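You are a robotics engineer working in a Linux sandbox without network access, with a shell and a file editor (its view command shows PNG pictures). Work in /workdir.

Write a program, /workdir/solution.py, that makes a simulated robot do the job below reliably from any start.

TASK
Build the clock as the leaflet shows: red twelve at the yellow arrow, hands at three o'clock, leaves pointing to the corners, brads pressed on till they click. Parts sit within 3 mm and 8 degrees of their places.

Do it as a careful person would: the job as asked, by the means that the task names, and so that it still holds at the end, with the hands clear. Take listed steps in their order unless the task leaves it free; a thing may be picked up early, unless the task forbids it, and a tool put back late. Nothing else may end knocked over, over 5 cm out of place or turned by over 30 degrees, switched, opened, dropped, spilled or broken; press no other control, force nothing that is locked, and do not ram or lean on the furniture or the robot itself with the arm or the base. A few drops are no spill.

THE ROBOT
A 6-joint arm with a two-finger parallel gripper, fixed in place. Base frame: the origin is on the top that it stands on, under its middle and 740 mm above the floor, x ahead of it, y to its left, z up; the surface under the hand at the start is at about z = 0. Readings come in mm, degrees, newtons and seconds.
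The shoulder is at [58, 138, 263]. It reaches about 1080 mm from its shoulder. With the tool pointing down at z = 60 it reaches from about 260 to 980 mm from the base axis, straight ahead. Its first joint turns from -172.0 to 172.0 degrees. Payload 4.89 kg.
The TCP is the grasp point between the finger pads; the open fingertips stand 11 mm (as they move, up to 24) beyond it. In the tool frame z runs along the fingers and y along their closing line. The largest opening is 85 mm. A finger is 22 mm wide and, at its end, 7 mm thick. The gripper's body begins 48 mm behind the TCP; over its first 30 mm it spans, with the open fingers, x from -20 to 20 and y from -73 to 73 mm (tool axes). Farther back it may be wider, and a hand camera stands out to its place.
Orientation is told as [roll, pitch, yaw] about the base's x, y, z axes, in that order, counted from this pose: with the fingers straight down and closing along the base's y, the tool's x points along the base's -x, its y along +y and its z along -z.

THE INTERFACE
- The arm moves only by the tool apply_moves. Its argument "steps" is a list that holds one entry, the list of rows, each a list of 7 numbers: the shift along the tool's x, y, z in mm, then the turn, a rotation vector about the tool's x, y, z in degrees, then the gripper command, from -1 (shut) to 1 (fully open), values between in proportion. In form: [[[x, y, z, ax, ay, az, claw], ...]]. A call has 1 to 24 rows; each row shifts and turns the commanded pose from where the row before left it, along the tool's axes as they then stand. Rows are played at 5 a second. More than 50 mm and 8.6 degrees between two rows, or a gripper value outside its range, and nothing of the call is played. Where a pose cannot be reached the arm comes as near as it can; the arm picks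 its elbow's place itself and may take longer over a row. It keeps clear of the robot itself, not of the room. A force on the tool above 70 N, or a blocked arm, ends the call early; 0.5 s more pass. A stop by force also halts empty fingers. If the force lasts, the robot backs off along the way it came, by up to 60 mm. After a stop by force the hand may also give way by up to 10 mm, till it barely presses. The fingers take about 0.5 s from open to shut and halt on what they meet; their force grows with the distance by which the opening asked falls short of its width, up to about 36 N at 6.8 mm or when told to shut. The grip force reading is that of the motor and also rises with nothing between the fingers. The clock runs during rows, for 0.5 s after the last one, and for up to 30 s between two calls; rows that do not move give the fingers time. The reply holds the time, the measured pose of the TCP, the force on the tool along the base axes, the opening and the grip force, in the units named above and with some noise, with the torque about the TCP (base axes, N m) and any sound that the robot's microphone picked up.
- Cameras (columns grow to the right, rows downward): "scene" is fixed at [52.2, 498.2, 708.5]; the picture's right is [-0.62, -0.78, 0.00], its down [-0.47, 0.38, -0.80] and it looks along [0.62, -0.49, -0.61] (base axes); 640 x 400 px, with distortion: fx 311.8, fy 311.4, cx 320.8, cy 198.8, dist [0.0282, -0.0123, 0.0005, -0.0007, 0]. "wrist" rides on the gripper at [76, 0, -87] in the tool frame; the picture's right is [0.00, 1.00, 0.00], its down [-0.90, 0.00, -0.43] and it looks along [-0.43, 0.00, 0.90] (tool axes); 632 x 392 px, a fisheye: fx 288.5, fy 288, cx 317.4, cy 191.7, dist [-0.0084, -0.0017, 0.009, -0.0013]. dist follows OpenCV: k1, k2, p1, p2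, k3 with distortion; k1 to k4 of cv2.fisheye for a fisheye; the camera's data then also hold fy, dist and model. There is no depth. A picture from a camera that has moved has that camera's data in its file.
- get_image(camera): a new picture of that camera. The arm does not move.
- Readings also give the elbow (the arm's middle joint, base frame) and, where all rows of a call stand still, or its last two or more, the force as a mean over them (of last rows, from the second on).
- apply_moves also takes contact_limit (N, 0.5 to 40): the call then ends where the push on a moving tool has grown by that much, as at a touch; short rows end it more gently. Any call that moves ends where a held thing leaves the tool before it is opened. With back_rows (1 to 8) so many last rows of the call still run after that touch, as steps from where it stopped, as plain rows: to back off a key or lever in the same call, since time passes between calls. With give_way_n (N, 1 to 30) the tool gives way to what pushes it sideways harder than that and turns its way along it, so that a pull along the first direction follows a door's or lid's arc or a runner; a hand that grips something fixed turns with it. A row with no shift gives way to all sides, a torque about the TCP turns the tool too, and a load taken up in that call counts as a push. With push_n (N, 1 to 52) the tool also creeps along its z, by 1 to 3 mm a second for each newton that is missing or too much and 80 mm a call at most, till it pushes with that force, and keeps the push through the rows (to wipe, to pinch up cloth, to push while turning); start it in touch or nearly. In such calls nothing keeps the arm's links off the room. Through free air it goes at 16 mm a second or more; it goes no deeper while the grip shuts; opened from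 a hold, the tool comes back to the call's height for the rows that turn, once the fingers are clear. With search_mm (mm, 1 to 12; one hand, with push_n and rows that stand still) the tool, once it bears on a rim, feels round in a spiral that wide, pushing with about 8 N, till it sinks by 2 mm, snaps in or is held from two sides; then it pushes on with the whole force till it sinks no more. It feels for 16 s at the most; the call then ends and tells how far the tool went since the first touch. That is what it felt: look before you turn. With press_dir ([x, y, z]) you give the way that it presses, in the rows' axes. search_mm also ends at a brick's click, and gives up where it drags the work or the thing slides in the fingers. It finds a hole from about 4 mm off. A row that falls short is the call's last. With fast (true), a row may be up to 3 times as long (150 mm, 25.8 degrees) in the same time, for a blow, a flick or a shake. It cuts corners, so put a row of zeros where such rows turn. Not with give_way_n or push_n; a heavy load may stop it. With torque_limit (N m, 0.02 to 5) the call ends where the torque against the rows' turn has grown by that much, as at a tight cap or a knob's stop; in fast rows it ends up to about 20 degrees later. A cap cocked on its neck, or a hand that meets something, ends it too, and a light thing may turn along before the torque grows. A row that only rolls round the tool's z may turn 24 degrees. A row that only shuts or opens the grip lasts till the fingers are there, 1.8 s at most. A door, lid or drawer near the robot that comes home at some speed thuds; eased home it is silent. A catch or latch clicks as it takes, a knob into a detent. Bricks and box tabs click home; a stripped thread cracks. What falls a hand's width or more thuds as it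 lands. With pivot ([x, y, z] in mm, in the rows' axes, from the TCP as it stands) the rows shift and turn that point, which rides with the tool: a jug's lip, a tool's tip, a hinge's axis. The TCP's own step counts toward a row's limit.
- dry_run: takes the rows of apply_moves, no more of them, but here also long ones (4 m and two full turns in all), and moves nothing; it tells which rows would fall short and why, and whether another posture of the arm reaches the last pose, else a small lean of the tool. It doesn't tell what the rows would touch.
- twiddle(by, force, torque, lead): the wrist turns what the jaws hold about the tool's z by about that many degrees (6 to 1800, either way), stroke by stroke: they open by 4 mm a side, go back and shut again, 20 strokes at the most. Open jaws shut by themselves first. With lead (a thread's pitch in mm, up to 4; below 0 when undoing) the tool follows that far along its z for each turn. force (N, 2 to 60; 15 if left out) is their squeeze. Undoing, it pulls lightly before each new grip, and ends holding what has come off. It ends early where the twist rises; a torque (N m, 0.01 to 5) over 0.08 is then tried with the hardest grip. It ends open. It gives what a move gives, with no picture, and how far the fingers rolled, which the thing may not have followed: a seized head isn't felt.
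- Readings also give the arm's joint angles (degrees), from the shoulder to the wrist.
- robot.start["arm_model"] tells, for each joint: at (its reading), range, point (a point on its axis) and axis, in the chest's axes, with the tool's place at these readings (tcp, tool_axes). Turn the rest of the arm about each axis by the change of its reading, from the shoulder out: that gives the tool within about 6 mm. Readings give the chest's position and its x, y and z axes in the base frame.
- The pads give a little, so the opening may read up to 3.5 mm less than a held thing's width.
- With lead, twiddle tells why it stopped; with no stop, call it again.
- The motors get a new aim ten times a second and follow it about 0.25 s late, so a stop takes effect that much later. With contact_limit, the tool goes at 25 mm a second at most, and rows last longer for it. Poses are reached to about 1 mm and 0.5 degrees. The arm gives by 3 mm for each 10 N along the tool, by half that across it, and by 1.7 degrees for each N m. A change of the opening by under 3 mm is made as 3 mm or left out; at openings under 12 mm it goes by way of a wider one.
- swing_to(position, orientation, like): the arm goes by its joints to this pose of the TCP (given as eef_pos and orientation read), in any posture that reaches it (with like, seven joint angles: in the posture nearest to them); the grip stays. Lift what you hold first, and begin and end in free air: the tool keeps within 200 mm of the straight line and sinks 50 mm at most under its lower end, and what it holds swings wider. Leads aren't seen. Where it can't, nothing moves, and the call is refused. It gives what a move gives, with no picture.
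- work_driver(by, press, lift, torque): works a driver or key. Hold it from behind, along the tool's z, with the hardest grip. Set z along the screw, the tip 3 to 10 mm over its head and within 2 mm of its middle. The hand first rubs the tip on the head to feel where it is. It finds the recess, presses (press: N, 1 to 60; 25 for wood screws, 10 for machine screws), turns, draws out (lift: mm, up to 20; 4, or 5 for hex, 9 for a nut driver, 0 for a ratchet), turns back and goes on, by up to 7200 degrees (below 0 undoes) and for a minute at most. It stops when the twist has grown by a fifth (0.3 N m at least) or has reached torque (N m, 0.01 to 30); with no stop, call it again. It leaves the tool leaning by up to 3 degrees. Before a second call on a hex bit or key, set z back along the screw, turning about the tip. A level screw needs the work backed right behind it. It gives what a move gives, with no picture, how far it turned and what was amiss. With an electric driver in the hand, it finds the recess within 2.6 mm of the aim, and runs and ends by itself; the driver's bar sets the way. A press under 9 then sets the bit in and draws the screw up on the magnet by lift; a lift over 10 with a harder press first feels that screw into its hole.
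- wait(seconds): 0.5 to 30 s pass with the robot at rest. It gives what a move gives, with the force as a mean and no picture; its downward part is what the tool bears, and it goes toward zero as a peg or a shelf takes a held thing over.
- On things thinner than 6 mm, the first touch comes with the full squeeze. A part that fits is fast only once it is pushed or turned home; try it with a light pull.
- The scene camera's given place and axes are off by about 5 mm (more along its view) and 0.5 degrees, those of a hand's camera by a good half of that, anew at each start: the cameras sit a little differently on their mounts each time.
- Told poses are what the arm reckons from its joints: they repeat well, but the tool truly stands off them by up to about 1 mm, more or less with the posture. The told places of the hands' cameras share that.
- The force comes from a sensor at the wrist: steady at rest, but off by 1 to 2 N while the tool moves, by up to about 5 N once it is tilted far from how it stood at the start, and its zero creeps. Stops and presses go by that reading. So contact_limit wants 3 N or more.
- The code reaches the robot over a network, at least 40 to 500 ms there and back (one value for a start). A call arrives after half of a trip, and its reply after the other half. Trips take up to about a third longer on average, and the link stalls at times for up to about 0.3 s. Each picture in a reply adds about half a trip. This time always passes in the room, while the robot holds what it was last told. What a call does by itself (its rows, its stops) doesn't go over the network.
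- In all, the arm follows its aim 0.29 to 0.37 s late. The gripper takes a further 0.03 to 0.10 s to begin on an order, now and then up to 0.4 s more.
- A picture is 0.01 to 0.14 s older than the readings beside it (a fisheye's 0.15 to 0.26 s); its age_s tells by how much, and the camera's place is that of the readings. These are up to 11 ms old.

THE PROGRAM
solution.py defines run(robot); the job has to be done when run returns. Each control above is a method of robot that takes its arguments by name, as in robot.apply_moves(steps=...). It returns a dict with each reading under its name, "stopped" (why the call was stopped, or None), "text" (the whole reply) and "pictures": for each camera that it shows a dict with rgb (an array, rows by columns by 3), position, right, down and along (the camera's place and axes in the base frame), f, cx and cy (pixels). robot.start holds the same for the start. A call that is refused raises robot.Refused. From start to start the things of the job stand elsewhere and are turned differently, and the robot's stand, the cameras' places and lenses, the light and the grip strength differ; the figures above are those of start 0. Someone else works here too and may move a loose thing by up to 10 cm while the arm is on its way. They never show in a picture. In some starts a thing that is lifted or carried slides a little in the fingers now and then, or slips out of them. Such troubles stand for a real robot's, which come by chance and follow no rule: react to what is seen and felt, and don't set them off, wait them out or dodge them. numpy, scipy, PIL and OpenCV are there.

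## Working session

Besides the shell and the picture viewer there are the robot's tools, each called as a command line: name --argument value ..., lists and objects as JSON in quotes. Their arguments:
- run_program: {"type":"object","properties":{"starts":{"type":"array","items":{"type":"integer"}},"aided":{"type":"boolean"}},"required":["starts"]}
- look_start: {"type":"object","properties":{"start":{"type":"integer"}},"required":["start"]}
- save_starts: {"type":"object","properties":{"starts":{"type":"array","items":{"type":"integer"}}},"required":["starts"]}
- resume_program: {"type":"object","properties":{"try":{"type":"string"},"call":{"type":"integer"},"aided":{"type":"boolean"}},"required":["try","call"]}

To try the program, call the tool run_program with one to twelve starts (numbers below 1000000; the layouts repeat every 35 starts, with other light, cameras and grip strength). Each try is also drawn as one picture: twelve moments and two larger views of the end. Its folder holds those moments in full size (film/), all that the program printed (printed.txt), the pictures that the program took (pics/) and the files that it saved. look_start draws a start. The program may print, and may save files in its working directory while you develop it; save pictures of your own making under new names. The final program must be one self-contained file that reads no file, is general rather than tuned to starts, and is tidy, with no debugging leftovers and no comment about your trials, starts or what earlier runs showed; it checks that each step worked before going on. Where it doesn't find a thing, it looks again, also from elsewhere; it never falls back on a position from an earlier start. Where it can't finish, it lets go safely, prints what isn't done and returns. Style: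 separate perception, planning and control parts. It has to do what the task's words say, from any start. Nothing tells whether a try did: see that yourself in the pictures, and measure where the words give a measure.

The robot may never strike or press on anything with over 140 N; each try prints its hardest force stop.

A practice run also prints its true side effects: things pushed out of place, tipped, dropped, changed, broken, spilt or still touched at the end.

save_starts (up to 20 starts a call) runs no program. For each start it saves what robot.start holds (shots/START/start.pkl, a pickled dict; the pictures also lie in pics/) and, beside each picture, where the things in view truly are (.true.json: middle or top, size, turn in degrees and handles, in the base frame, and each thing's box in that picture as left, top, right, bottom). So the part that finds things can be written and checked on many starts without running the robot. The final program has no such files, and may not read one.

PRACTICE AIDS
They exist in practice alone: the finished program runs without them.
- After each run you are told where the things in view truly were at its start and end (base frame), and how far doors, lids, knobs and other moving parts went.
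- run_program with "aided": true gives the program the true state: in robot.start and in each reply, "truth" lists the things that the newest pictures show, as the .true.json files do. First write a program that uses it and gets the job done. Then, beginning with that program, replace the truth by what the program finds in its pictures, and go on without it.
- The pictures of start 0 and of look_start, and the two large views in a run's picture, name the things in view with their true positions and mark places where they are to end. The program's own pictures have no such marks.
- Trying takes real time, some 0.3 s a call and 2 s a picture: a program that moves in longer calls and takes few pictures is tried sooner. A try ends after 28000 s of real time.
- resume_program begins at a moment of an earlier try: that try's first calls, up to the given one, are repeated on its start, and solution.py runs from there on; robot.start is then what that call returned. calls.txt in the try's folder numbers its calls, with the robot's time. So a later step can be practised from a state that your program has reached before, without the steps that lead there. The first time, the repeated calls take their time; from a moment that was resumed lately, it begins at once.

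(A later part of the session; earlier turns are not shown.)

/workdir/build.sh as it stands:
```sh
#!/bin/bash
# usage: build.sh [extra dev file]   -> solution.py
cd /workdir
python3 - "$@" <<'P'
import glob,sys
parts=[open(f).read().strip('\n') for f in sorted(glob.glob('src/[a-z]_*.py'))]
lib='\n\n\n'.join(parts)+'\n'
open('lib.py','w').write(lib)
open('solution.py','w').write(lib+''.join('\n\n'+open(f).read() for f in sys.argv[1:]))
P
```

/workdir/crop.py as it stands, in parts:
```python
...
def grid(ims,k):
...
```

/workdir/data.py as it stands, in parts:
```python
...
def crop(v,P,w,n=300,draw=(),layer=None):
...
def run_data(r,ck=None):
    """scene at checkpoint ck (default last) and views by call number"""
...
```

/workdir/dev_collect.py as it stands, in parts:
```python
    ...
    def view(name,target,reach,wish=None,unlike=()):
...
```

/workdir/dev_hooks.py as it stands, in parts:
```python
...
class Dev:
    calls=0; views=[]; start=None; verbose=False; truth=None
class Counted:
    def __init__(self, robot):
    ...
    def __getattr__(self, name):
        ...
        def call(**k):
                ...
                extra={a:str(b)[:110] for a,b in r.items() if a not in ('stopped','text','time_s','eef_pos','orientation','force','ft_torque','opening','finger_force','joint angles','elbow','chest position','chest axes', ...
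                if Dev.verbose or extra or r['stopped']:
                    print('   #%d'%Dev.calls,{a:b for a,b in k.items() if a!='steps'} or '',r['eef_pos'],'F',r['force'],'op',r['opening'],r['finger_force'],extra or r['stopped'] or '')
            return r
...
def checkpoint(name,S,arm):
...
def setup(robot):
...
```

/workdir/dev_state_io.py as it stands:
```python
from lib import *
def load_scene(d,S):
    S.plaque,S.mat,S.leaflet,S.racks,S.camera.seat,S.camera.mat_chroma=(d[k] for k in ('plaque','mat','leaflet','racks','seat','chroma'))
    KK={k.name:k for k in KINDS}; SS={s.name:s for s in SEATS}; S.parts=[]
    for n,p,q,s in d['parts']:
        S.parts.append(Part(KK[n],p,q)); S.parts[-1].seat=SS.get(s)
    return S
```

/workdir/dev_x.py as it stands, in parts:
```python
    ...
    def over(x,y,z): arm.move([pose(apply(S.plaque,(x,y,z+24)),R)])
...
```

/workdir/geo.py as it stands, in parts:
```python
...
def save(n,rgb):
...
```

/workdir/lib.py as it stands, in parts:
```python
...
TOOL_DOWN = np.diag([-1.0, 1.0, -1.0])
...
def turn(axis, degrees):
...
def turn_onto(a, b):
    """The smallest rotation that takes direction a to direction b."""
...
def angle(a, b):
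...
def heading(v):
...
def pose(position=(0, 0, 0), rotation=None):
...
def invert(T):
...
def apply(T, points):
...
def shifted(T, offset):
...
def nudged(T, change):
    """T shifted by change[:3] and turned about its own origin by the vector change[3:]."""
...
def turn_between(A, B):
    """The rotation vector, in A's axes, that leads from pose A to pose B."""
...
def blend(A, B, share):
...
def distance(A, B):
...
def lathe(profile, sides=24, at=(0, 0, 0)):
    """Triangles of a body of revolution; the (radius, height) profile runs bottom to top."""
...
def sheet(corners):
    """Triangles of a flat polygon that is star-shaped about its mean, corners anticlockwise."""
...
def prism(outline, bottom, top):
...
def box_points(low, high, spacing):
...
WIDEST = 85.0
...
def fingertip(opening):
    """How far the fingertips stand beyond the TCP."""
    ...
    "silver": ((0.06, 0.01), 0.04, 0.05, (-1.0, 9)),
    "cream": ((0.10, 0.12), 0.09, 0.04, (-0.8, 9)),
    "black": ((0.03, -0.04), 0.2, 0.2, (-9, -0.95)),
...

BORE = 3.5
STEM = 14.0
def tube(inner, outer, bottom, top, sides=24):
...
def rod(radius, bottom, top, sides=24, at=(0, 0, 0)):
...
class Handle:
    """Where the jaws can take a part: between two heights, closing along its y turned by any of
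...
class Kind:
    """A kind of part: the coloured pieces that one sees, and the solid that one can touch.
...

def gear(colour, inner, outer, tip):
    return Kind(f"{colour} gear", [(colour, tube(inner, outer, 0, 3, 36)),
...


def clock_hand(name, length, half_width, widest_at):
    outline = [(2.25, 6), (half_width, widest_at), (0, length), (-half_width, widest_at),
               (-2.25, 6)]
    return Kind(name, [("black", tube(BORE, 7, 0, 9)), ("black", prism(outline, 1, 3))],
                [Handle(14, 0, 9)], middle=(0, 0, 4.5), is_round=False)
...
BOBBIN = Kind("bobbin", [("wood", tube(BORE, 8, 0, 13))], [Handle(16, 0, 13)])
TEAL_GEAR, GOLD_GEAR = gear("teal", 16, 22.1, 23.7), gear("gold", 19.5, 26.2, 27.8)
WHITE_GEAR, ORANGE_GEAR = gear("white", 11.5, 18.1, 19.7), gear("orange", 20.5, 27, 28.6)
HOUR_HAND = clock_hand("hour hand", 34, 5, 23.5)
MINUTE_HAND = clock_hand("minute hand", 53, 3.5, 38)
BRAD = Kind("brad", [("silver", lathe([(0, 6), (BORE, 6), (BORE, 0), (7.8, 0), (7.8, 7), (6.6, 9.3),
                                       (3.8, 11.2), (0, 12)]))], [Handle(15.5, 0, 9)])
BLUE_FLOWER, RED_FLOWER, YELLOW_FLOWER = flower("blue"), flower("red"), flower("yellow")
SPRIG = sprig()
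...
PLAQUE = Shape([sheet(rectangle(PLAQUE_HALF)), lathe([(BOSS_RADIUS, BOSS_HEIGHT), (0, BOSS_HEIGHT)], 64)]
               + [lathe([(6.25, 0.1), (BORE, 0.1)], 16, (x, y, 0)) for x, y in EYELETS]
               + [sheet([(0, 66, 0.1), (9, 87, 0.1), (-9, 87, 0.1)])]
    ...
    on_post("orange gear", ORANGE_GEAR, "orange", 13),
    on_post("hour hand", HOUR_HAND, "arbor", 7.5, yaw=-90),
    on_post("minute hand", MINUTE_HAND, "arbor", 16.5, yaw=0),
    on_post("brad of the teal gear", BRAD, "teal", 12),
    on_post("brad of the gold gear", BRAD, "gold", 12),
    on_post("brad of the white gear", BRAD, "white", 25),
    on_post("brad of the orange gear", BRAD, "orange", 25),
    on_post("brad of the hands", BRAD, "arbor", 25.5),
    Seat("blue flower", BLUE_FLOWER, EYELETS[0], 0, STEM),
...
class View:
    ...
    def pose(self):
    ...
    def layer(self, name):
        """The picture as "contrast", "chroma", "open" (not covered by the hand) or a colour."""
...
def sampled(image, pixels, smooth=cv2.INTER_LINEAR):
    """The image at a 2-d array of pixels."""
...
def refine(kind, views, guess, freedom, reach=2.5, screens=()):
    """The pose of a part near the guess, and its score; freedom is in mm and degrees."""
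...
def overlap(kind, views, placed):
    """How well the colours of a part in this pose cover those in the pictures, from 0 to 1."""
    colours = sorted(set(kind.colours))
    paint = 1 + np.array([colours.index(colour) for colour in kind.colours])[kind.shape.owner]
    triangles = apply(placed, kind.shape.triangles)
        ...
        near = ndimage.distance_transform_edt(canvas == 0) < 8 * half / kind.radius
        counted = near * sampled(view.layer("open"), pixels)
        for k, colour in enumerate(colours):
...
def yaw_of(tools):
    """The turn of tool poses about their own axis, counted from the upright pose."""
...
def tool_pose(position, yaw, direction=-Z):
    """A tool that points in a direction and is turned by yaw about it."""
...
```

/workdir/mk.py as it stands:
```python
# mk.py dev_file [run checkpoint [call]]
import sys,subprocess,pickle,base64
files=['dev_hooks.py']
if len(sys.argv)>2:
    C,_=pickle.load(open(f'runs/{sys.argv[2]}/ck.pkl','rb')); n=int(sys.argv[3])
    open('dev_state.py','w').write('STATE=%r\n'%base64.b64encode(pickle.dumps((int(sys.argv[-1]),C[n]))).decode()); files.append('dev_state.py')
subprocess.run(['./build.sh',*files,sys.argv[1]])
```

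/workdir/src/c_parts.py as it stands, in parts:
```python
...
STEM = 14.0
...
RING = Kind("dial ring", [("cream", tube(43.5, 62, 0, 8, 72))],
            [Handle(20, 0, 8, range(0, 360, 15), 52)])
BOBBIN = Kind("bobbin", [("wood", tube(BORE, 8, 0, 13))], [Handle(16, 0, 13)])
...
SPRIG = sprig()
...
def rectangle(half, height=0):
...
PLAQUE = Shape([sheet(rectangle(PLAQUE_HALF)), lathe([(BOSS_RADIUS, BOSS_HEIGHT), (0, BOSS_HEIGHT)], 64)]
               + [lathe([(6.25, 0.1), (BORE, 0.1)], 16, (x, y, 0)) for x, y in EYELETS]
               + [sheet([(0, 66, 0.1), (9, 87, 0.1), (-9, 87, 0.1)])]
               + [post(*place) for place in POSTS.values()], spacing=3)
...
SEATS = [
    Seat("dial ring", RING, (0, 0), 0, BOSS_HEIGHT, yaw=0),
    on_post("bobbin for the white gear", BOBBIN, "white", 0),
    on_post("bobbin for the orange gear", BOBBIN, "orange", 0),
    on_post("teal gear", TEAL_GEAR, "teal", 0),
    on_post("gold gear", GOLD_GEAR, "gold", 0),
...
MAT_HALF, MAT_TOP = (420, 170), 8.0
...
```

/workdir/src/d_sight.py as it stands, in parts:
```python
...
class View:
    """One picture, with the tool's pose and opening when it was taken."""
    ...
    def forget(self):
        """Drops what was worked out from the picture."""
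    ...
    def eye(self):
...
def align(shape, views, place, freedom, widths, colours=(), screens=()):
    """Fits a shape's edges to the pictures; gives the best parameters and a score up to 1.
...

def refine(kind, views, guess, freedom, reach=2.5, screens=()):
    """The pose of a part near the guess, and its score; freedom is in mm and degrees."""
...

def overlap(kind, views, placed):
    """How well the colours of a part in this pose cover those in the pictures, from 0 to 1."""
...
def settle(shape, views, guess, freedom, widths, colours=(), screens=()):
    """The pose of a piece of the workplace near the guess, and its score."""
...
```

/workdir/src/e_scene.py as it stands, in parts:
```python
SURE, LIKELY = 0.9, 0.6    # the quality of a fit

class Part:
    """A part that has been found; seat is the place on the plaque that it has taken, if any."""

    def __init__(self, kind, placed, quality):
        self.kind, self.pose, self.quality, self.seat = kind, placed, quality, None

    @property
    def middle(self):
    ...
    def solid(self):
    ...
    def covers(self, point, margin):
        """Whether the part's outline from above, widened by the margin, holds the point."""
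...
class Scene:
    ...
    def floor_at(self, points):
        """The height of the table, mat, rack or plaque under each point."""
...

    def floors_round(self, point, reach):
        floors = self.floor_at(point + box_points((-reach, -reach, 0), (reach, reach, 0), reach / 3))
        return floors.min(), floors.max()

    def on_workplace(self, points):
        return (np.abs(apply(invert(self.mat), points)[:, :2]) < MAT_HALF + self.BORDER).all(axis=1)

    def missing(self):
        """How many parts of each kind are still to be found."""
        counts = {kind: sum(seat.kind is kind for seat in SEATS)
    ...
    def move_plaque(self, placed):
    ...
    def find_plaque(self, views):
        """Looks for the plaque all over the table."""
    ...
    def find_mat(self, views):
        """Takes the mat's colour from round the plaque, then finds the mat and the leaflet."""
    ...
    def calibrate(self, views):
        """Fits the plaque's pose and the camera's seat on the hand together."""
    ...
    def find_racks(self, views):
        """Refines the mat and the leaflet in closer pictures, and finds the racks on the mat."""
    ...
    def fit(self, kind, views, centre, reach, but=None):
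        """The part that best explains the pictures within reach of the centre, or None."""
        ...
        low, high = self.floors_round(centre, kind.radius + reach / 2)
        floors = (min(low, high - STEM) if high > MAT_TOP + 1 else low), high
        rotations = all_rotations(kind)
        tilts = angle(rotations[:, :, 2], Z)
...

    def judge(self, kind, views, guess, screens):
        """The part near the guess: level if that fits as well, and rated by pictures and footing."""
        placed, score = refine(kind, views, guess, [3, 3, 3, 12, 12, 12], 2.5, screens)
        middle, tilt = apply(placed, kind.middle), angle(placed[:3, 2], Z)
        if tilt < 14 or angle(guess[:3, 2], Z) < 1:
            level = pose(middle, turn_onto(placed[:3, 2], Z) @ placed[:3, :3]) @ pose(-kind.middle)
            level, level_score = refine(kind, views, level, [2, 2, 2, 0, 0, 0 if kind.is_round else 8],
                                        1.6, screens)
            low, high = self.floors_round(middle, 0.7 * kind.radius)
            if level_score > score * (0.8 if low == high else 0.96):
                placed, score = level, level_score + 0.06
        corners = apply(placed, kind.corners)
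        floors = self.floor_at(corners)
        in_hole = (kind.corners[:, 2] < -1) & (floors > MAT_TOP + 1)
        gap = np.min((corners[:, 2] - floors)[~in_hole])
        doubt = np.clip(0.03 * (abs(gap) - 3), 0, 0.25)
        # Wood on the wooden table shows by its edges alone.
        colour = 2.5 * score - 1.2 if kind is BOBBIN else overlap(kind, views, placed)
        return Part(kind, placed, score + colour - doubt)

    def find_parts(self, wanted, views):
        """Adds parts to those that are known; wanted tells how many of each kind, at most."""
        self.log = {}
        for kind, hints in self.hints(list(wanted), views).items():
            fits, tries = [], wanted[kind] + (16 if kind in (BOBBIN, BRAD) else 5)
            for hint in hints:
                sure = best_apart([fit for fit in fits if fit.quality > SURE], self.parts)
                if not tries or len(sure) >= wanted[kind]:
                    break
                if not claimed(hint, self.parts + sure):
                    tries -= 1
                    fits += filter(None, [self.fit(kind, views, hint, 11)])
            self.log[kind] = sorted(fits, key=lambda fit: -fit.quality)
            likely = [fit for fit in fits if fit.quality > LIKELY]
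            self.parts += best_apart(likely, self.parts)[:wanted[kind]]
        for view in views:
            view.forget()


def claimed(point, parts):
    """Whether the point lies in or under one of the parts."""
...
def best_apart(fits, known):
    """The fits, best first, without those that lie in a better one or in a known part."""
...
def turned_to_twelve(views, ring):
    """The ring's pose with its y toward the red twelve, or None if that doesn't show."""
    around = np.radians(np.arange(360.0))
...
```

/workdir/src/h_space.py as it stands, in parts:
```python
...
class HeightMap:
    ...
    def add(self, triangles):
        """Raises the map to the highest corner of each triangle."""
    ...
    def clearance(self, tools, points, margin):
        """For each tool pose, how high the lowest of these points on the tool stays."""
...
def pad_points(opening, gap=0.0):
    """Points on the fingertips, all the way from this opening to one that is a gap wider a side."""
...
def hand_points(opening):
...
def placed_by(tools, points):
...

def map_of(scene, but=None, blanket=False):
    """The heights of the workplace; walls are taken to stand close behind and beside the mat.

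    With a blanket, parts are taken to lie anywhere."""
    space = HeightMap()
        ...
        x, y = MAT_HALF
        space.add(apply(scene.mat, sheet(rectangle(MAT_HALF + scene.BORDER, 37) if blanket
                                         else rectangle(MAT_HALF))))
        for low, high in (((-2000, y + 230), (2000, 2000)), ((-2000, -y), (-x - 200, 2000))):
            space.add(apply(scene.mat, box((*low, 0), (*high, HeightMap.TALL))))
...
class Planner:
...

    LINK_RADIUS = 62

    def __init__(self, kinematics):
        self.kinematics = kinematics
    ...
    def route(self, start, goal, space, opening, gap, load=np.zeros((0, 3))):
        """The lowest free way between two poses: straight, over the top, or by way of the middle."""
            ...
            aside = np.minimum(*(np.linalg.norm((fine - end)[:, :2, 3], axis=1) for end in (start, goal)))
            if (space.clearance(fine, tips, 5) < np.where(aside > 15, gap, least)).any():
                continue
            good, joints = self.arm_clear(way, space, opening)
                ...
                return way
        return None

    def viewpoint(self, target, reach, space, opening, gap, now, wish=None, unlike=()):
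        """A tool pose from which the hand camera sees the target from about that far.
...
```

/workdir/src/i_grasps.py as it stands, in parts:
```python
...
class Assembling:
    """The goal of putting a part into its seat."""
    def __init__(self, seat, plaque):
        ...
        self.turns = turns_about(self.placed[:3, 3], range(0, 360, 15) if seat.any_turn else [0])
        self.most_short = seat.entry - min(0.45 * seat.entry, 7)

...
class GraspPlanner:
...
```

```bash
cd /workdir
python3 - <<'E'
p='/workdir/src/c_parts.py'; s=open(p).read()
a=s.index('def gear('); b=s.index('def clock_hand')
s=s[:a]+'''def gear(colour, inner, root, tip):
    pieces = [tube(inner, root, 0, 3.8, 36), lathe([(tip, 0), (tip, 3.8)], 36), tube(BORE, 7.8, 0, 12)]
    return Kind(f"{colour} gear", [(colour, piece) for piece in pieces],
                [Handle(16, 4, 12), Handle(2 * tip, 0, 4, awkward=6)],
                [rod(tip, 0, 4), rod(8, 0, 12)], slack=0.4)


'''+s[b:]
s=s.replace('''gear("teal", 16, 22.1, 23.7), gear("gold", 19.5, 26.2, 27.8)''','''gear("teal", 16.3, 20.7, 23.8), gear("gold", 20.2, 24.6, 27.7)''')
s=s.replace('''gear("white", 11.5, 18.1, 19.7), gear("orange", 20.5, 27, 28.6)''','''gear("white", 12.1, 16.7, 19.8), gear("orange", 21.1, 25.5, 28.6)''')
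s=s.replace("BORE = 3.5","BORE = 3.7").replace("lathe([(6.25, 0.1), (BORE, 0.1)]","lathe([(6.25, 0.1), (3.5, 0.1)]")
s=s.replace('''tube(BORE, 7, 0, 9)), ("black", prism(outline, 1, 3))''','''tube(BORE, 6.85, 0, 8.7)), ("black", prism(outline, 0.5, 2.2))''')
s=s.replace('clock_hand("hour hand", 34, 5, 23.5)','clock_hand("hour hand", 34, 5.3, 23.5)').replace('clock_hand("minute hand", 53, 3.5, 38)','clock_hand("minute hand", 53, 3.7, 38)')
a=s.index('BRAD = Kind'); b=s.index('BLUE_FLOWER, RED')
s=s[:a]+'''BRAD = Kind("brad", [("silver", lathe([(0, 6.6), (8, 6.6), (7.2, 8.9), (5.3, 10.6), (2.7, 11.7), (0, 12)])),
                     ("mirror", tube(3.2, 8, 0, 6.6))], [Handle(16, 0, 8)])
'''+s[b:]
s=s.replace('''    "cream":''','''    "mirror": ((0.06, 0.01), 2.0, 2.0, (-9, 9)),
    "cream":''')
s=s.replace('"arbor", 7.5,','"arbor", 10,').replace('"arbor", 16.5,','"arbor", 19,').replace('BRAD, "teal", 12','BRAD, "teal", 13').replace('BRAD, "gold", 12','BRAD, "gold", 13').replace('BRAD, "white", 25','BRAD, "white", 26').replace('BRAD, "orange", 25','BRAD, "orange", 26').replace('"arbor", 25.5','"arbor", 29.5')
open(p,'w').write(s)
p='/workdir/src/d_sight.py'; s=open(p).read()
s=s.replace('''    colours = sorted(set(kind.colours))
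    paint = 1 + np.array([colours.index(colour) for colour in kind.colours])[kind.shape.owner]''','''    colours = sorted(set(kind.colours) - {"mirror"})
    paint = np.array([1 + (colours + ["mirror"]).index(colour) for colour in kind.colours])[kind.shape.owner]''')
s=s.replace('''        counted = near * sampled(view.layer("open"), pixels)''','''        counted = near * (canvas <= len(colours)) * sampled(view.layer("open"), pixels)''')
open(p,'w').write(s)
E
./build.sh; cat > t.py <<'E'
from data import *
import lib
S,V=run_data('013_start2'); S0,_=run_data('012_start2')
def held(n,z): v=V[n]; return pose(apply(v.tool,(0,0,z)),turn(Z,0))
fr=[1.5,1.5,0,0,0,0]
for k,ns,g in ((BRAD,[170],pose((531,-70,8))),(BRAD,[173],pose((531,-70,8))),(BRAD,[176],pose((531,-70,8))),(BRAD,[196],pose((553,3,8))),(BRAD,[198],pose((553,3,8))),(BRAD,[182],held(182,25.1)),(BRAD,[186],held(186,25.1)),(BRAD,[193],S0.plaque@pose((-95.4,-58,14.2))),
   (TEAL_GEAR,[93],pose((618.5,159,8))),(TEAL_GEAR,[99],held(99,29.2)),(TEAL_GEAR,[105],S0.plaque@pose((-95.4,-58,0))),(GOLD_GEAR,[108],pose((682,95,8))),(GOLD_GEAR,[114],held(114,29.9)),(GOLD_GEAR,[120],S0.plaque@pose((-97.3,52.2,0))),(WHITE_GEAR,[123],pose((821.5,239.6,8))),(WHITE_GEAR,[129],held(129,28.8))):
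    vs=[V[n] for n in ns]
    T,s=refine(k,vs,g,fr,2.5); T2,s2=refine(k,vs,T,[3,3,3,12,12,12],1.6); print(k.name,ns,T[:2,3]-g[:2,3],round(s,2),round(overlap(k,vs,T),2),'| free',T2[:3,3]-T[:3,3],round(angle(T2[:3,2],Z)),round(s2,2))
E
OMP_NUM_THREADS=1 python3 t.py
```

```text
brad [170] [-0.02 -0.64] 0.49 0.6 | free [-0.9   0.58  1.56] 1 0.52
brad [173] [-0.96 -0.35] 0.46 0.66 | free [ 0.04 -0.88  1.63] 1 0.49
brad [176] [-0.26 -0.27] 0.4 0.6 | free [0.14 0.01 0.7 ] 4 0.41
brad [196] [-0.12 -0.51] 0.42 0.68 | free [0.27 0.08 0.57] 4 0.44
brad [198] [-0.85 -0.1 ] 0.51 0.64 | free [-0.02 -1.5   1.17] 0 0.53
brad [182] [-0.48 -0.07] 0.32 0.41 | free [-1.   -0.26  1.99] 2 0.4
brad [186] [-0.24  0.28] 0.27 0.45 | free [-1.   -0.21  2.44] 7 0.38
brad [193] [ 0.5  -0.51] 0.48 0.6 | free [-1.68 -0.37  2.63] 1 0.52
teal gear [93] [-0.59 -0.07] 0.41 0.67 | free [ 0.26  0.05 -0.39] 1 0.41
teal gear [99] [0.32 0.09] 0.33 0.67 | free [ 0.1  -0.05  0.05] 1 0.34
teal gear [105] [ 0.25 -0.2 ] 0.36 0.63 | free [0.08 0.04 0.02] 2 0.36
gold gear [108] [-0.43  0.01] 0.36 0.55 | free [-0.31  0.02  0.73] 2 0.37
gold gear [114] [0.59 0.32] 0.31 0.5 | free [-0.23 -0.14  0.59] 1 0.33
gold gear [120] [-0.03 -0.9 ] 0.34 0.51 | free [-0.27 -0.07  0.69] 1 0.35
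white gear [123] [ 0.13 -0.31] 0.35 0.7 | free [ 0.4   0.08 -0.51] 1 0.35
white gear [129] [0.28 0.05] 0.35 0.67 | free [ 0.55  0.14 -0.69] 2 0.35
```

```bash
cd /workdir && cat > t.py <<'E'
from data import *
S,V=run_data('013_start2'); S0,_=run_data('012_start2')
def held(n,z): v=V[n]; return pose(apply(v.tool,(0,0,z)),turn(Z,0))
def opt(make,x,steps,cases):
    def f(x):
        k=make(*x); return np.mean([refine(k,[V[n] for n in ns],g,fr,1.6)[1] for ns,g,fr in cases])
    x=np.array(x,float); best=f(x); print(x,round(best,3),end=' -> ')
    for rnd in range(4):
        for i,s in enumerate(steps):
            for d in (s,-s):
                while s:
                    y=x.copy(); y[i]+=d; v=f(y)
                    if v>best+1e-3: x,best=y,v
                    else: break
    print(x,round(best,3)); k=make(*x)
    for ns,g,fr in cases:
        T,s=refine(k,[V[n] for n in ns],g,fr,1.6); T2,s2=refine(k,[V[n] for n in ns],T,[3,3,3,12,12,12],1.6); print('    ',ns,T[:3,3]-g[:3,3],round(s,2),T2[:3,3]-T[:3,3],round(s2,2))
    return k
fr=[1.5,1.5,0,0,0,0]
def brad(r,h,H,e,r2):
    a=np.radians([25,48,70,90])
    return Kind('b',[('silver',lathe([(0,h),(r,h)]+[(r*np.cos(t)**e*(t<1.5),h+(H-h)*np.sin(t)) for t in a])),('mirror',tube(3.2,r2,0,h))],[])
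cases=[([170,173,176],pose((530.7,-70.3,7.8)),fr),([196,198],pose((552.6,2.7,7.8)),fr),([182],held(182,25.3),fr),([193],S0.plaque@pose((-95.4,-58,14.2)),fr)]
k=opt(brad,[8,7,12,1,8],[.15,.4,.4,.15,.15],cases)
k=opt(brad,[8,8,12,.7,8],[.15,.4,.4,.15,.15],cases)
ims=[]
for ns,g,fr in cases:
    T=refine(k,[V[n] for n in ns],g,fr,1.6)[0]
    for n in ns: ims+=[crop(V[n],apply(T,(0,0,6)),26,200),crop(V[n],apply(T,(0,0,6)),26,200,[(k,T)])]
save(grid(ims,6),'v/a.png')
E
OMP_NUM_THREADS=1 python3 t.py
```

```text
[ 8.  7. 12.  1.  8.] 0.406 -> [ 8.15  7.   12.8   1.    8.  ] 0.451
     [170, 173, 176] [-0.19 -0.09 -0.  ] 0.43 [-0.14  0.17  0.46] 0.46
     [196, 198] [-0.22 -0.1  -0.  ] 0.47 [-0.29 -0.21  0.17] 0.46
     [182] [-0.54 -0.14  0.  ] 0.37 [-0.12 -0.08  0.46] 0.39
     [193] [ 0.25 -0.59 -0.  ] 0.54 [-0.64 -0.02  0.76] 0.53
[ 8.   8.  12.   0.7  8. ] 0.413 -> [ 8.15  7.2  12.    0.55  8.  ] 0.451
     [170, 173, 176] [-0.28 -0.11  0.  ] 0.45 [-0.03  0.2   0.22] 0.46
     [196, 198] [-0.25 -0.21  0.  ] 0.45 [-0.28 -0.19 -0.03] 0.45
     [182] [-0.67 -0.22  0.  ] 0.37 [0.02 0.   0.3 ] 0.39
     [193] [ 0.13 -0.63  0.  ] 0.53 [ 0.02  0.21 -0.27] 0.52
```

View /workdir/v/a.png

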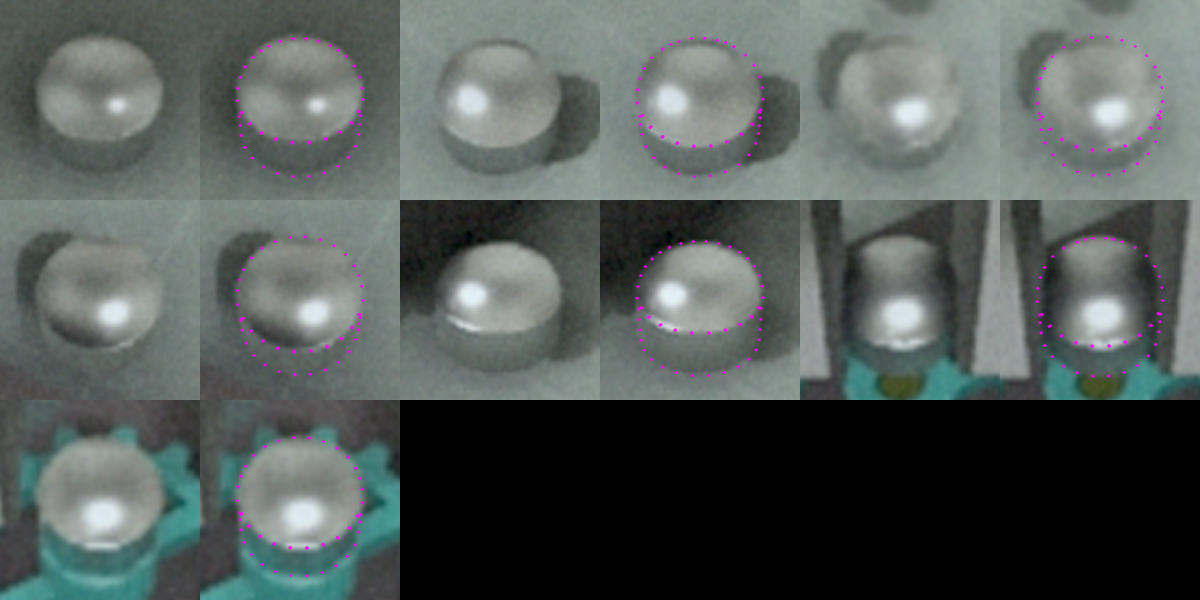

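```bash
cd /workdir && python3 - <<'E'
p='/workdir/src/c_parts.py'; s=open(p).read()
a=s.index('BRAD = Kind'); b=s.index('BLUE_FLOWER, RED')
s=s[:a]+'''BRAD = Kind("brad", [("silver", lathe([(0, 7.2), (8.1, 7.2), (7.6, 9.2), (6.4, 10.8), (4.2, 11.7), (0, 12)])),
                     ("mirror", tube(3.2, 8, 0, 7.2))], [Handle(16, 0, 8)])
'''+s[b:]
open(p,'w').write(s)

p='/workdir/src/d_sight.py'; s=open(p).read()
a=s.index('def refine('); b=s.index('def overlap(')
s=s[:a]+'''def refine(kind, views, guess, freedom, reach=2.5, screens=(), frame=None):
    """The pose of a part near the guess, and its score.

    freedom (mm and degrees) is along and about the axes of the frame, or else about the base's
    axes through the part's middle."""
    frame = pose(apply(guess, kind.middle)) if frame is None else frame
    within = invert(frame) @ guess

    def moved(values):
        return frame @ nudged(np.eye(4), values) @ within

    widths = [w for w in (4, 2.5, 1.6, 1.0, 0.6) if kind.slack < w <= reach] + [kind.slack] * 2
    values, score = align(kind.shape, views, lambda values, view: invert(view.pose) @ moved(values),
                          freedom, widths, kind.colours, screens)
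    return moved(values), score


'''+s[b:]
open(p,'w').write(s)

p='/workdir/src/e_scene.py'; s=open(p).read()
s=s.replace('''    def __init__(self, kind, placed, quality):
        self.kind, self.pose, self.quality, self.seat = kind, placed, quality, None
''','''    def __init__(self, kind, placed, quality):
        self.kind, self.pose, self.quality, self.seat = kind, placed, quality, None
        self.close_views, self.failed = [], []
''')
s=s.replace('''    def floors_round(self, point, reach):
        floors = self.floor_at(point + box_points((-reach, -reach, 0), (reach, reach, 0), reach / 3))
        return floors.min(), floors.max()
''','''    def floors_round(self, point, reach):
        floors = self.floor_at(point + box_points((-reach, -reach, 0), (reach, reach, 0), reach / 3))
        return floors.min(), floors.max()

    def heap_round(self, point, reach, but=None):
        """The height of the highest part within reach of the point, on which another may lie."""
        return max((part.solid[..., 2].max() for part in self.parts
                    if part is not but and part.covers(point, reach)), default=0)
''')
s=s.replace('''        floors = (min(low, high - STEM) if high > MAT_TOP + 1 else low), high
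''','''        floors = (min(low, high - STEM) if high > MAT_TOP + 1 else low,
                  max(high, self.heap_round(centre, kind.radius / 2, but)))
''')
a=s.index('    def judge('); b=s.index('def claimed(')
s=s[:a]+'''    def judge(self, kind, views, guess, screens):
        """The part near the guess: level if that fits as well, and rated by pictures and footing."""
        placed, score = refine(kind, views, guess, [3, 3, 3, 12, 12, 12], 2.5, screens)
        middle, tilt = apply(placed, kind.middle), angle(placed[:3, 2], Z)
        if tilt < 14 or angle(guess[:3, 2], Z) < 1:
            level = pose(middle, turn_onto(placed[:3, 2], Z) @ placed[:3, :3]) @ pose(-kind.middle)
            level, level_score = refine(kind, views, level, [2, 2, 2, 0, 0, 0 if kind.is_round else 8],
                                        1.6, screens)
            low, high = self.floors_round(middle, 0.7 * kind.radius)
            if level_score > score * (0.8 if low == high else 0.96):
                placed, score = level, level_score + 0.06
        doubt = np.clip(0.03 * (abs(self.gap_under(kind, placed)) - 3), 0, 0.25)
        # Wood on the wooden table shows by its edges alone.
        colour = 2.5 * score - 1.2 if kind is BOBBIN else overlap(kind, views, placed)
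        if kind is RING:
            placed, marked = turned_to_twelve(views, placed)
            doubt += 0.2 * (not marked)
        return Part(kind, placed, score + colour - doubt)

    def gap_under(self, kind, placed):
        """How far a part in this pose hovers above the floor; a stem may stand in a hole."""
        corners = apply(placed, kind.corners)
        floors = self.floor_at(corners)
        in_hole = (kind.corners[:, 2] < -1) & (floors > MAT_TOP + 1)
        return np.min((corners[:, 2] - floors)[~in_hole])

    def measure(self, part, views):
        """Brings a loose part's pose up to date from close pictures; False if it isn't there."""
        screens, kind = self.screens(part.middle, part), part.kind
        seen = self.judge(kind, views[-1:], part.pose, screens)
        if seen.quality < LIKELY:
            return False
        if part.tilt < 0.1 and seen.tilt < 0.1:
            gap = self.gap_under(kind, part.pose)
            guess = shifted(part.pose, -gap * Z * (abs(gap) < 2))
            part.pose = refine(kind, views[-1:], guess, [2, 2, 0, 0, 0, 0 if kind.is_round else 6],
                               2.5, screens)[0]
        else:
            part.pose = self.judge(kind, views, part.pose, screens).pose
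        return True

    def in_hand(self, kind, view, grasp, width):
        """The grasp as the picture shows it, or None if the part is not where the jaws took it."""
        frame = view.tool @ pose((fingertip(width) - 5) * Z)
        guess, spin = view.tool @ invert(grasp), 0 if kind.is_round else 6
        placed, score = refine(kind, [view], guess, [1, 0.1, 0, 0, 0, spin], 1.6, (), frame)
        for start in (0, 3, 6):
            slid, slid_score = refine(kind, [view], shifted(guess, -start * Z),
                                      [2, 0.1, 2, 0.1, 8, spin], 2.5, (), frame)
            if slid_score > 1.15 * score + 0.01:
                placed, score = slid, slid_score / 1.15
        self.log = score, overlap(kind, [view], placed)
        return invert(placed) @ view.tool if score > 0.15 else None

    def on_seat(self, part, seat, views):
        """A part's pose on the axis of a seat, at whatever height, and the quality of that fit."""
        kind, home = part.kind, self.plaque @ seat.pose
        screens = self.screens(home[:3, 3], part)
        fits = []
        for height in np.arange(0, seat.entry + 3, 3):
            guess = pose(home[:3, 3] + height * Z, turn_onto(part.pose[:3, 2], Z) @ part.pose[:3, :3])
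            placed, score = refine(kind, views, guess, [0.05, 0.05, 2, 0, 0, 0 if kind.is_round else 8],
                                   1.6, screens, pose(guess[:3, 3]))
            fits.append((placed, score + overlap(kind, views, placed)))
        placed, quality = max(fits, key=lambda fit: fit[1])
        return turned_to_twelve(views, placed)[0] if kind is RING else placed, quality

    def follow_plaque(self, views, screens=()):
        """Brings the plaque's pose up to date; False if it isn't about where it was."""
        screens = [*screens, *(part.solid for part in self.parts if part.seat is not None)]
        placed, score = settle(PLAQUE, views, self.plaque, [3, 3, 0.3, 0, 0, 1],
                               (4, 2.5, 1.5, 1, 0.5, 0.3), (), screens)
        self.log = score
        if score > 0.3:
            self.move_plaque(placed)
        return score > 0.3

    def find_parts(self, wanted, views):
        """Adds at most so many parts of each kind to the known ones; gives the doubtful fits."""
        doubtful = []
        for kind, hints in self.hints(list(wanted), views).items():
            fits, tries = [], wanted[kind] + (16 if kind in (BOBBIN, BRAD) else 5)
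            for hint in hints:
                sure = best_apart([fit for fit in fits if fit.quality > SURE], self.parts)
                if not tries or len(sure) >= wanted[kind]:
                    break
                if not claimed(hint, self.parts + sure):
                    tries -= 1
                    fits += filter(None, [self.fit(kind, views, hint, 11)])
            fits = best_apart(fits, self.parts)
            self.parts += [fit for fit in fits[:wanted[kind]] if fit.quality > SURE]
            doubtful += [fit for fit in fits[:wanted[kind] + 2] if FAINT < fit.quality <= SURE]
        for view in views:
            view.forget()
        return sorted(doubtful, key=lambda fit: -fit.quality)


'''+s[b:]
s=s.replace("SURE, LIKELY = 0.9, 0.6 ","SURE, LIKELY, FAINT = 0.85, 0.6, 0.3 ")
s=s.replace('''toward the red twelve, or None if that doesn't show."""''','''toward the red twelve if that shows, and whether it does."""')'''[:-2])
s=s.replace('''        return None
    return ring @ pose(rotation=turn(Z, twelve - 90))''','''        return ring, False
    return ring @ pose(rotation=turn(Z, twelve - 90)), True''')
open(p,'w').write(s)

p='/workdir/src/h_space.py'; s=open(p).read()
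s=s.replace('''def map_of(scene, but=None, blanket=False):
    """The heights of the workplace; walls are taken to stand close behind and beside the mat.

    With a blanket, parts are taken to lie anywhere."""''','''def map_of(scene, but=None):
    """The heights of the workplace; walls are taken to stand close behind and beside the mat."""''')
s=s.replace('''        space.add(apply(scene.mat, sheet(rectangle(MAT_HALF + scene.BORDER, 37) if blanket
                                         else rectangle(MAT_HALF))))
''','''        space.add(apply(scene.mat, sheet(rectangle(MAT_HALF))))
''')
s=s.replace('''    LINK_RADIUS = 62
''','''    LINK_RADIUS = 62
    UNSEEN = 48.0    # how high a part may reach that lies where none is known
''')
s=s.replace('''            if (space.clearance(fine, tips, 5) < np.where(aside > 15, gap, least)).any():
                continue''','''            low = placed_by(fine, tips)[..., 2].min(axis=1) < self.UNSEEN
            if ((space.clearance(fine, tips, 5) < np.where(aside > 15, gap, least))
                    | (low & (aside > 15))).any():
                continue''')
open(p,'w').write(s)

p='/workdir/src/i_grasps.py'; s=open(p).read()
s=s.replace("min(0.45 * seat.entry, 7)","min(0.4 * seat.entry, 7)")
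open(p,'w').write(s)
E
cat > src/k_arm.py <<'E'
# ======================================================================================
# Control: moving the arm and the jaws.
# ======================================================================================

class Arm:
    """Plays lists of tool poses on the robot and keeps its latest readings."""

    ROWS_PER_CALL = 24
    STEP, TURN = 44.0, 7.6
    GRAIN = np.array([1, 1, 1, 0.5, 0.5, 0.5])    # the arm moves by whole multiples of these

    def __init__(self, robot):
        self.robot = robot
        self.reply = robot.start
        self.claw = float(np.clip(2 * robot.start["opening"] / WIDEST - 1, -1, 1))

    @property
    def tool(self):
        rotation = Rotation.from_euler("xyz", self.reply["orientation"], degrees=True)
        return pose(self.reply["eef_pos"], rotation.as_matrix() @ TOOL_DOWN)

    @property
    def opening(self):
        return self.reply["opening"]

    @property
    def heard(self):
        return str(self.reply.get("heard", ""))

    @property
    def stopped(self):
        return bool(self.reply["stopped"]) or any("out of reach" in key for key in self.reply)

    def row(self, start, goal):
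        change = np.hstack([apply(invert(start), goal[:3, 3]), turn_between(start, goal)])
        return (change / self.GRAIN).round() * self.GRAIN

    def rows(self, poses, step):
        """The rows that lead from the present pose through these, each within the limits."""
        rows, start = [], self.tool
        last = start
        for goal in poses:
            count = int(max(distance(start, goal) / step,
                            np.linalg.norm(turn_between(start, goal)) / self.TURN)) + 1
            for k in range(1, count + 1):
                row = self.row(last, blend(start, goal, k / count))
                rows.append([*row.tolist(), self.claw])
                last = last @ nudged(np.eye(4), row)
            start = goal
        return rows

    def still(self, count):
        return [[0.0] * 6 + [self.claw]] * count

    def play(self, rows, **options):
        """Plays the rows; False if the robot stopped on the way."""
        for first in range(0, len(rows), self.ROWS_PER_CALL):
            self.reply = self.robot.apply_moves(steps=[rows[first:first + self.ROWS_PER_CALL]],
                                                **options)
            if self.stopped:
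                return False
        return True

    def move(self, poses, step=STEP, rest=2, **options):
        return self.play(self.rows(poses, step) + self.still(rest), **options)

    def reach(self, goal, step=STEP, **options):
        """Moves straight to the goal, and then by what is still amiss."""
        if not self.move([goal], step, 1, **options):
            return False
        return not self.row(self.tool, goal).any() or self.move([goal], step, 1, **options)

    def lift(self, height):
        return self.move([shifted(self.tool, height * Z)], 12, 0)

    def feel_to(self, goal, step=2.5):
        """Moves slowly to the goal; True if the tool touches something on the way."""
        return not self.move([goal], step, 0, contact_limit=4)

    def press(self, force, rows=6, **options):
        """Pushes straight down with this force."""
        down = self.tool[:3, :3].T @ -Z
        self.play(self.still(rows), push_n=force, press_dir=down.tolist(), **options)

    def set_opening(self, opening):
        self.claw = float(np.clip(2 * opening / WIDEST - 1, -1, 1))
        return self.play(self.still(4))

    def picture(self, camera):
        reply = self.robot.get_image(camera="wrist")
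        return View(camera, reply["pictures"]["wrist"], self.tool, self.opening)
E
cat > src/m_scout.py <<'E'
# ======================================================================================
# Looking about: taking the hand camera where the scene needs it.
# ======================================================================================

class Trouble(Exception):
    """A step has not worked."""


class Scout:
    """Moves the hand about and keeps the scene up to date."""

    # Spots on and round the mat that are looked at, in a first and in a second round.
    SURVEYS = ([(x, -100) for x in (300, 120, -120, -330)]
               + [(x, 40) for x in (-420, -270, -120, 120, 270, 420)]
               + [(x, 185) for x in (420, 290, 150, 0, -150, -290, -420)],
               [(x, -200) for x in (-480, -320, -160, 0, 160, 320, 480)]
               + [(x, -30) for x in (490, 350, 200, 0, -200, -350, -490)]
               + [(x, 120) for x in (-490, -350, -210, -70, 70, 210, 350, 490)]
               + [(x, 260) for x in (430, 280, -280, -430)])

    def __init__(self, arm, planner, scene):
        self.arm, self.planner, self.scene = arm, planner, scene

    def picture(self):
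        return self.arm.picture(self.scene.camera)

    def travel(self, goal, space, gap=12, load=np.zeros((0, 3))):
        """Takes the tool to the goal by a free way; False if there is none or it is cut short."""
        way = self.planner.route(self.arm.tool, goal, space, self.arm.opening, gap, load)
        return way is not None and self.arm.move(way)

    def set_opening(self, opening, space):
        """Opens or shuts the empty jaws, first rising clear of what they would sweep over."""
        low, high = sorted([opening, self.arm.opening])
        if high - low > 2:
            swept = np.vstack([pad_points(low, (high - low) / 2), hand_points(high)])
            lack = 6 - space.clearance(self.arm.tool[None], swept, 3)[0]
            if 0 < lack < 100:
                self.arm.lift(lack + 1)
            self.arm.set_opening(opening)

    def look_at(self, target, reach, space, gap=14, wish=None, unlike=()):
        """A list with a picture of the target from about that far, or an empty one."""
        self.set_opening(WIDEST, space)
        places = self.planner.viewpoint(target, reach, space, self.arm.opening, gap, self.arm.tool,
                                        wish, unlike)
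        for place in itertools.islice(places, 6):
            if self.travel(place, space, gap):
                return [self.picture()]
        return []

    def look_round(self, target, reach, gap=14):
        """Pictures of the target from two sides."""
        space = map_of(self.scene)
        views = self.look_at(target, reach, space, gap)
        return views + self.look_at(target, reach, space, gap, None, [target - v.eye for v in views])

    def overview(self):
        """Pictures of the whole table from high up."""
        self.arm.move([shifted(self.arm.tool, (335 - self.arm.tool[2, 3]) * Z)])
        base, space, views = self.planner.kinematics.points[0] * (1, 1, 0), map_of(self.scene), []
        for bearing in (30, -10, -50):
            if self.travel(tool_pose(base + turn(Z, bearing) @ X * 420 + 335 * Z, bearing), space):
                views.append(self.picture())
        return views

    def find_workplace(self):
        """Finds the plaque and the mat, calibrates the camera on the plaque, and finds the parts."""
        scene, views = self.scene, self.overview()
        if not (scene.find_plaque(views) and scene.find_mat(views)):
            raise Trouble("the plaque and the mat are not to be seen")
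        space, middle, close = map_of(scene), scene.plaque[:3, 3], []
        for yaw, back, tilt in ((-120, 87, 0), (-90, 122, 25), (-40, 122, 0), (0, 122, 30),
                                (40, 87, 0), (90, 122, 25), (120, 87, 0)):
            yaw += heading(middle)
            direction = turn(Z, yaw) @ turn(Y, -tilt) @ -Z
            if self.travel(tool_pose(middle - back * direction, yaw, direction), space, 25):
                close.append(self.picture())
        if not scene.calibrate(close):
            raise Trouble("the camera could not be calibrated on the plaque")
        views = self.survey(self.SURVEYS[0])
        scene.find_racks(views + close)
        self.gather(views)

    def survey(self, spots):
        space, mat = map_of(self.scene), self.scene.mat
        return [view for spot in spots for view in self.look_at(
            apply(mat, (*spot, 2)), 235, space, 30, -Z + 0.15 * mat[:3, 1])]

    def gather(self, views):
        """Finds the missing parts in the pictures, and takes a closer look at doubtful ones."""
        scene = self.scene
        for part in scene.find_parts(scene.missing(), views):
            if part.kind in scene.missing() and not claimed(part.middle, scene.parts):
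                scene.parts.append(part)
                self.inspect(part)

    def inspect(self, part, reach=8):
        """Measures a part afresh from two sides; if it isn't there, it is struck off the scene."""
        views = self.look_round(part.middle, 135 + part.kind.radius / 2)
        seen = self.scene.fit(part.kind, views, part.middle, reach, part)
        found = seen is not None and seen.quality > LIKELY
        if found:
            part.pose, part.quality, part.close_views = seen.pose, seen.quality, views
        else:
            self.scene.parts.remove(part)
        return found

    def search_near(self, point):
        """Looks for missing parts round a point."""
        self.gather(self.look_round(np.array([*point[:2], MAT_TOP]), 230, 35))

    def find(self, kind):
        """A loose part of this kind, measured well enough to plan a grasp."""
        surveys = list(self.SURVEYS)
        while True:
            loose = [part for part in self.scene.parts if part.kind is kind and part.seat is None]
            if loose:
                part = min(loose, key=lambda part: (len(part.failed), part.tilt))
                if part.close_views or (part.tilt < 0.1 and kind is not SPRIG) or self.inspect(part):
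                    return part
                self.search_near(part.middle)
            elif surveys:
                self.gather(self.survey(surveys.pop(0)))
            else:
                raise Trouble(f"no loose {kind.name} is to be found")
E
cat > src/n_builder.py <<'E'
# ======================================================================================
# The job: taking each part to its seat, and checking it there.
# ======================================================================================

class Builder:
    """Builds the clock seat by seat; what goes wrong in a step is looked at and tried again."""

    TRIES = 9
    PRESSES = (15, 28, 40, 52)

    def __init__(self, scout):
        self.scout, self.arm, self.scene = scout, scout.arm, scout.scene
        self.grasps = GraspPlanner(scout.planner)

    def fill(self, seat):
        """Puts a part into the seat; False if that hasn't worked."""
        for _ in range(self.TRIES):
            try:
                part = self.scout.find(seat.kind)
                space = map_of(self.scene, part)
                transfer = next(self.grasps.transfers(part, Assembling(seat, self.scene.plaque), space,
                                                      part.failed), None)
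                if transfer is None:
                    self.lay_better(part, space)
                else:
                    self.insert(part, seat, transfer, self.take(part, transfer), space)
                    self.confirm(part, seat)
                    return True
            except Trouble as trouble:
                print(f"{seat.name}: {trouble}")
        return False

    def lose(self, part, near, why):
        self.scene.parts.remove(part)
        self.scout.search_near(near)
        raise Trouble(why)

    def take(self, part, transfer):
        """Grips a part and lifts it; gives the tool's pose in the part's frame."""
        arm, scene, width = self.arm, self.scene, transfer.width
        space, back = map_of(scene), pose(-GraspPlanner.APPROACH * Z)
        self.scout.set_opening(width + 2 * transfer.gap, space)
        planned = part.pose @ transfer.grasp
        part.failed.append(planned)
        if not self.scout.travel(planned @ back, space):
            raise Trouble("the hand found no way to the part")
        if not scene.measure(part, part.close_views + [self.scout.picture()]):
            self.lose(part, part.middle, "the part is no longer where it lay")
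        tool = part.pose @ transfer.grasp
        note("measured", tool[:3, 3] - planned[:3, 3], turn_between(planned, tool))
        if not arm.reach(tool, 5, contact_limit=4) and distance(arm.tool, tool) > 2.5:
            arm.move([arm.tool @ back], 12)
            self.scout.inspect(part, 15)
            raise Trouble("the fingers met something on the way in")
        grasp = transfer.grasp @ pose(apply(invert(tool), arm.tool[:3, 3]) * (1, 0, 1))
        arm.set_opening(max(0, width - 10))
        note("grip", arm.opening, width)
        if not width - 4.5 < arm.opening < width + 2:
            arm.set_opening(max(width, arm.opening) + 2 * GraspPlanner.RELEASE_GAP)
            arm.move([arm.tool @ back], 12)
            self.scout.inspect(part, 15)
            raise Trouble("the jaws did not close on the part as planned")
        arm.lift(STEM + 10)
        part.close_views = []
        self.check_hold(part, width)
        return grasp

    def check_hold(self, part, width):
        if self.arm.opening < width - 6 or "held" in str(self.arm.reply["stopped"]):
            self.lose(part, self.arm.tool[:3, 3], "the part has slipped out of the fingers")

    def carry(self, part, grasp, width, goal, space):
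        load = apply(invert(grasp), part.kind.corners)
        arrived = self.scout.travel(goal @ grasp, space, 9, load)
        self.check_hold(part, width)
        return arrived

    def let_go(self, width):
        self.arm.set_opening(width + 2 * GraspPlanner.RELEASE_GAP)
        self.arm.move([self.arm.tool @ pose(-GraspPlanner.APPROACH * Z)], 12)

    def insert(self, part, seat, transfer, grasp, space):
        """Lowers the held part into its seat as far as the fingers allow, and lets go."""
        arm, scene, width = self.arm, self.scene, transfer.width
        home = invert(scene.plaque) @ transfer.goal
        if not self.carry(part, grasp, width, shifted(transfer.goal, (seat.entry + 10) * Z), space):
            raise RuntimeError("no way")
        view = self.scout.picture()
        if not scene.follow_plaque([view], [apply(view.tool @ invert(grasp), part.kind.solid)]):
            raise RuntimeError("plaque")
        note("plaque", scene.log)
        seen = scene.in_hand(part.kind, view, grasp, width)
        note("in hand", scene.log, seen is not None and ((grasp @ invert(seen))[:3, 3], turn_between(grasp, seen)))
        grasp = grasp if seen is None else seen
        tool = scene.plaque @ home @ grasp

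        def height():
            return arm.tool[2, 3] - tool[2, 3]

        arm.reach(shifted(tool, (seat.entry + 3) * Z), 12)
        depth = transfer.short if transfer.short > 1 else -2
        if arm.feel_to(shifted(arm.tool, (depth - height()) * Z)) and height() > seat.entry - 2.2:
            note("rim", height())
            arm.press(9, search_mm=5)
            note("searched", height(), arm.reply)
            if height() > depth + 3:
                arm.feel_to(shifted(arm.tool, (depth - height()) * Z))
        note("height", height(), transfer.short, (arm.tool - tool)[:2, 3])
        self.check_hold(part, width)
        if part.kind is BRAD:
            arm.press(8)
            note("height", height())
        part.pose = scene.plaque @ home
        self.let_go(width)

    def press_on(self, part, forces):
        """Presses on top of a part with the shut fingertips; True as soon as it clicks."""
        arm, space = self.arm, map_of(self.scene)
        top = np.array([*part.pose[:2, 3], part.solid[..., 2].max()])
        tool = tool_pose(top + fingertip(0) * Z, yaw_of(arm.tool))
        self.scout.set_opening(0, space)
        if not self.scout.travel(shifted(tool, 10 * Z), space, 5):
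            raise Trouble("the hand found no way to press the part")
        arm.feel_to(shifted(tool, -3 * Z))
        clicked = "snap" in arm.heard
        for force in forces:
            if not clicked:
                arm.press(force)
                clicked = "snap" in arm.heard
                note("press", force, arm.tool[2, 3] - tool[2, 3], arm.heard)
        arm.lift(30)
        return clicked

    def confirm(self, part, seat):
        """Looks whether a part that has been let go sits in its seat."""
        scene = self.scene
        view = self.scout.picture()
        scene.follow_plaque([view], [part.solid])
        part.pose, quality = scene.on_seat(part, seat, [view])
        home = scene.plaque @ seat.pose
        note("seated", round(quality, 2), (part.pose - home)[:3, 3], turn_between(home, part.pose)[2])
        if part.kind is BRAD:
            self.press_on(part, self.PRESSES)
        part.seat = seat

    def lay_better(self, part, space):
        raise RuntimeError("rest")
E
python3 - <<'E'
p='/workdir/dev_hooks.py'; s=open(p).read()
s=s.replace("class Counted:",'''def note(*a): print('   ',*[round(float(x),2) if isinstance(x,(float,np.floating)) else tuple(round(float(y),2) if isinstance(y,(float,np.floating)) else y for y in x) if isinstance(x,tuple) else {k:v for k,v in x.items() if k not in BORING} if isinstance(x,dict) else x for x in a])
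BORING=('stopped','text','time_s','eef_pos','orientation','force','ft_torque','opening','finger_force','joint angles','elbow','chest position','chest axes','pictures','truth','mean force','stops so far',"joints allow a turn about the tool's z of")
class Counted:''')
a=s.index("                extra={"); b=s.index("                if Dev.verbose")
s=s[:a]+"                extra={a:str(b)[:150] for a,b in r.items() if a not in BORING and 'as much as was asked' not in str(b)}\n"+s[b:]
s=s.replace("if Dev.verbose or extra or r['stopped']:","if Dev.verbose or extra:")
open(p,'w').write(s)
E
cat > dev_run.py <<'E'
def run(robot):
    robot,arm,P,S=setup(robot); scout=Scout(arm,P,S); B=Builder(scout)
    if S.plaque is None: scout.find_workplace()
    for seat in SEATS:
        if any(p.seat is seat for p in S.parts): continue
        arm.play(arm.still(1)); checkpoint(seat.name,S,arm)
        if not B.fill(seat): print('FAILED',seat.name); break
    arm.play(arm.still(1)); checkpoint('end',S,arm)
    scout.look_at(S.plaque[:3,3],260,map_of(S))
E
python3 - <<'E'
import pickle,numpy as np
C,L=pickle.load(open('/workdir/runs/012_start2/ck.pkl','rb'))
d=C[54]; parts=[]
for n,p,q,s in d['parts']:
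    if n=='brad': m=p[:3,:3]@[0,0,6]+p[:3,3]; p=np.eye(4); p[:3,3]=[m[0],m[1],8]
    parts.append((n,p,q,s))
d['parts']=parts; pickle.dump((C,L),open('/workdir/runs/012_start2/ck.pkl','wb'))
E
python3 mk.py dev_run.py 012_start2 54; python3 -c "import solution"; sed -n '/^def turned_to/,$p' src/e_scene.py | head -4
```

```text
def turned_to_twelve(views, ring):
    """The ring's pose with its y toward the red twelve if that shows, and whether it does."""
    around = np.radians(np.arange(360.0))
    band = apply(ring, np.arange(46, 60, 0.5)[:, None, None] * np.stack(
```

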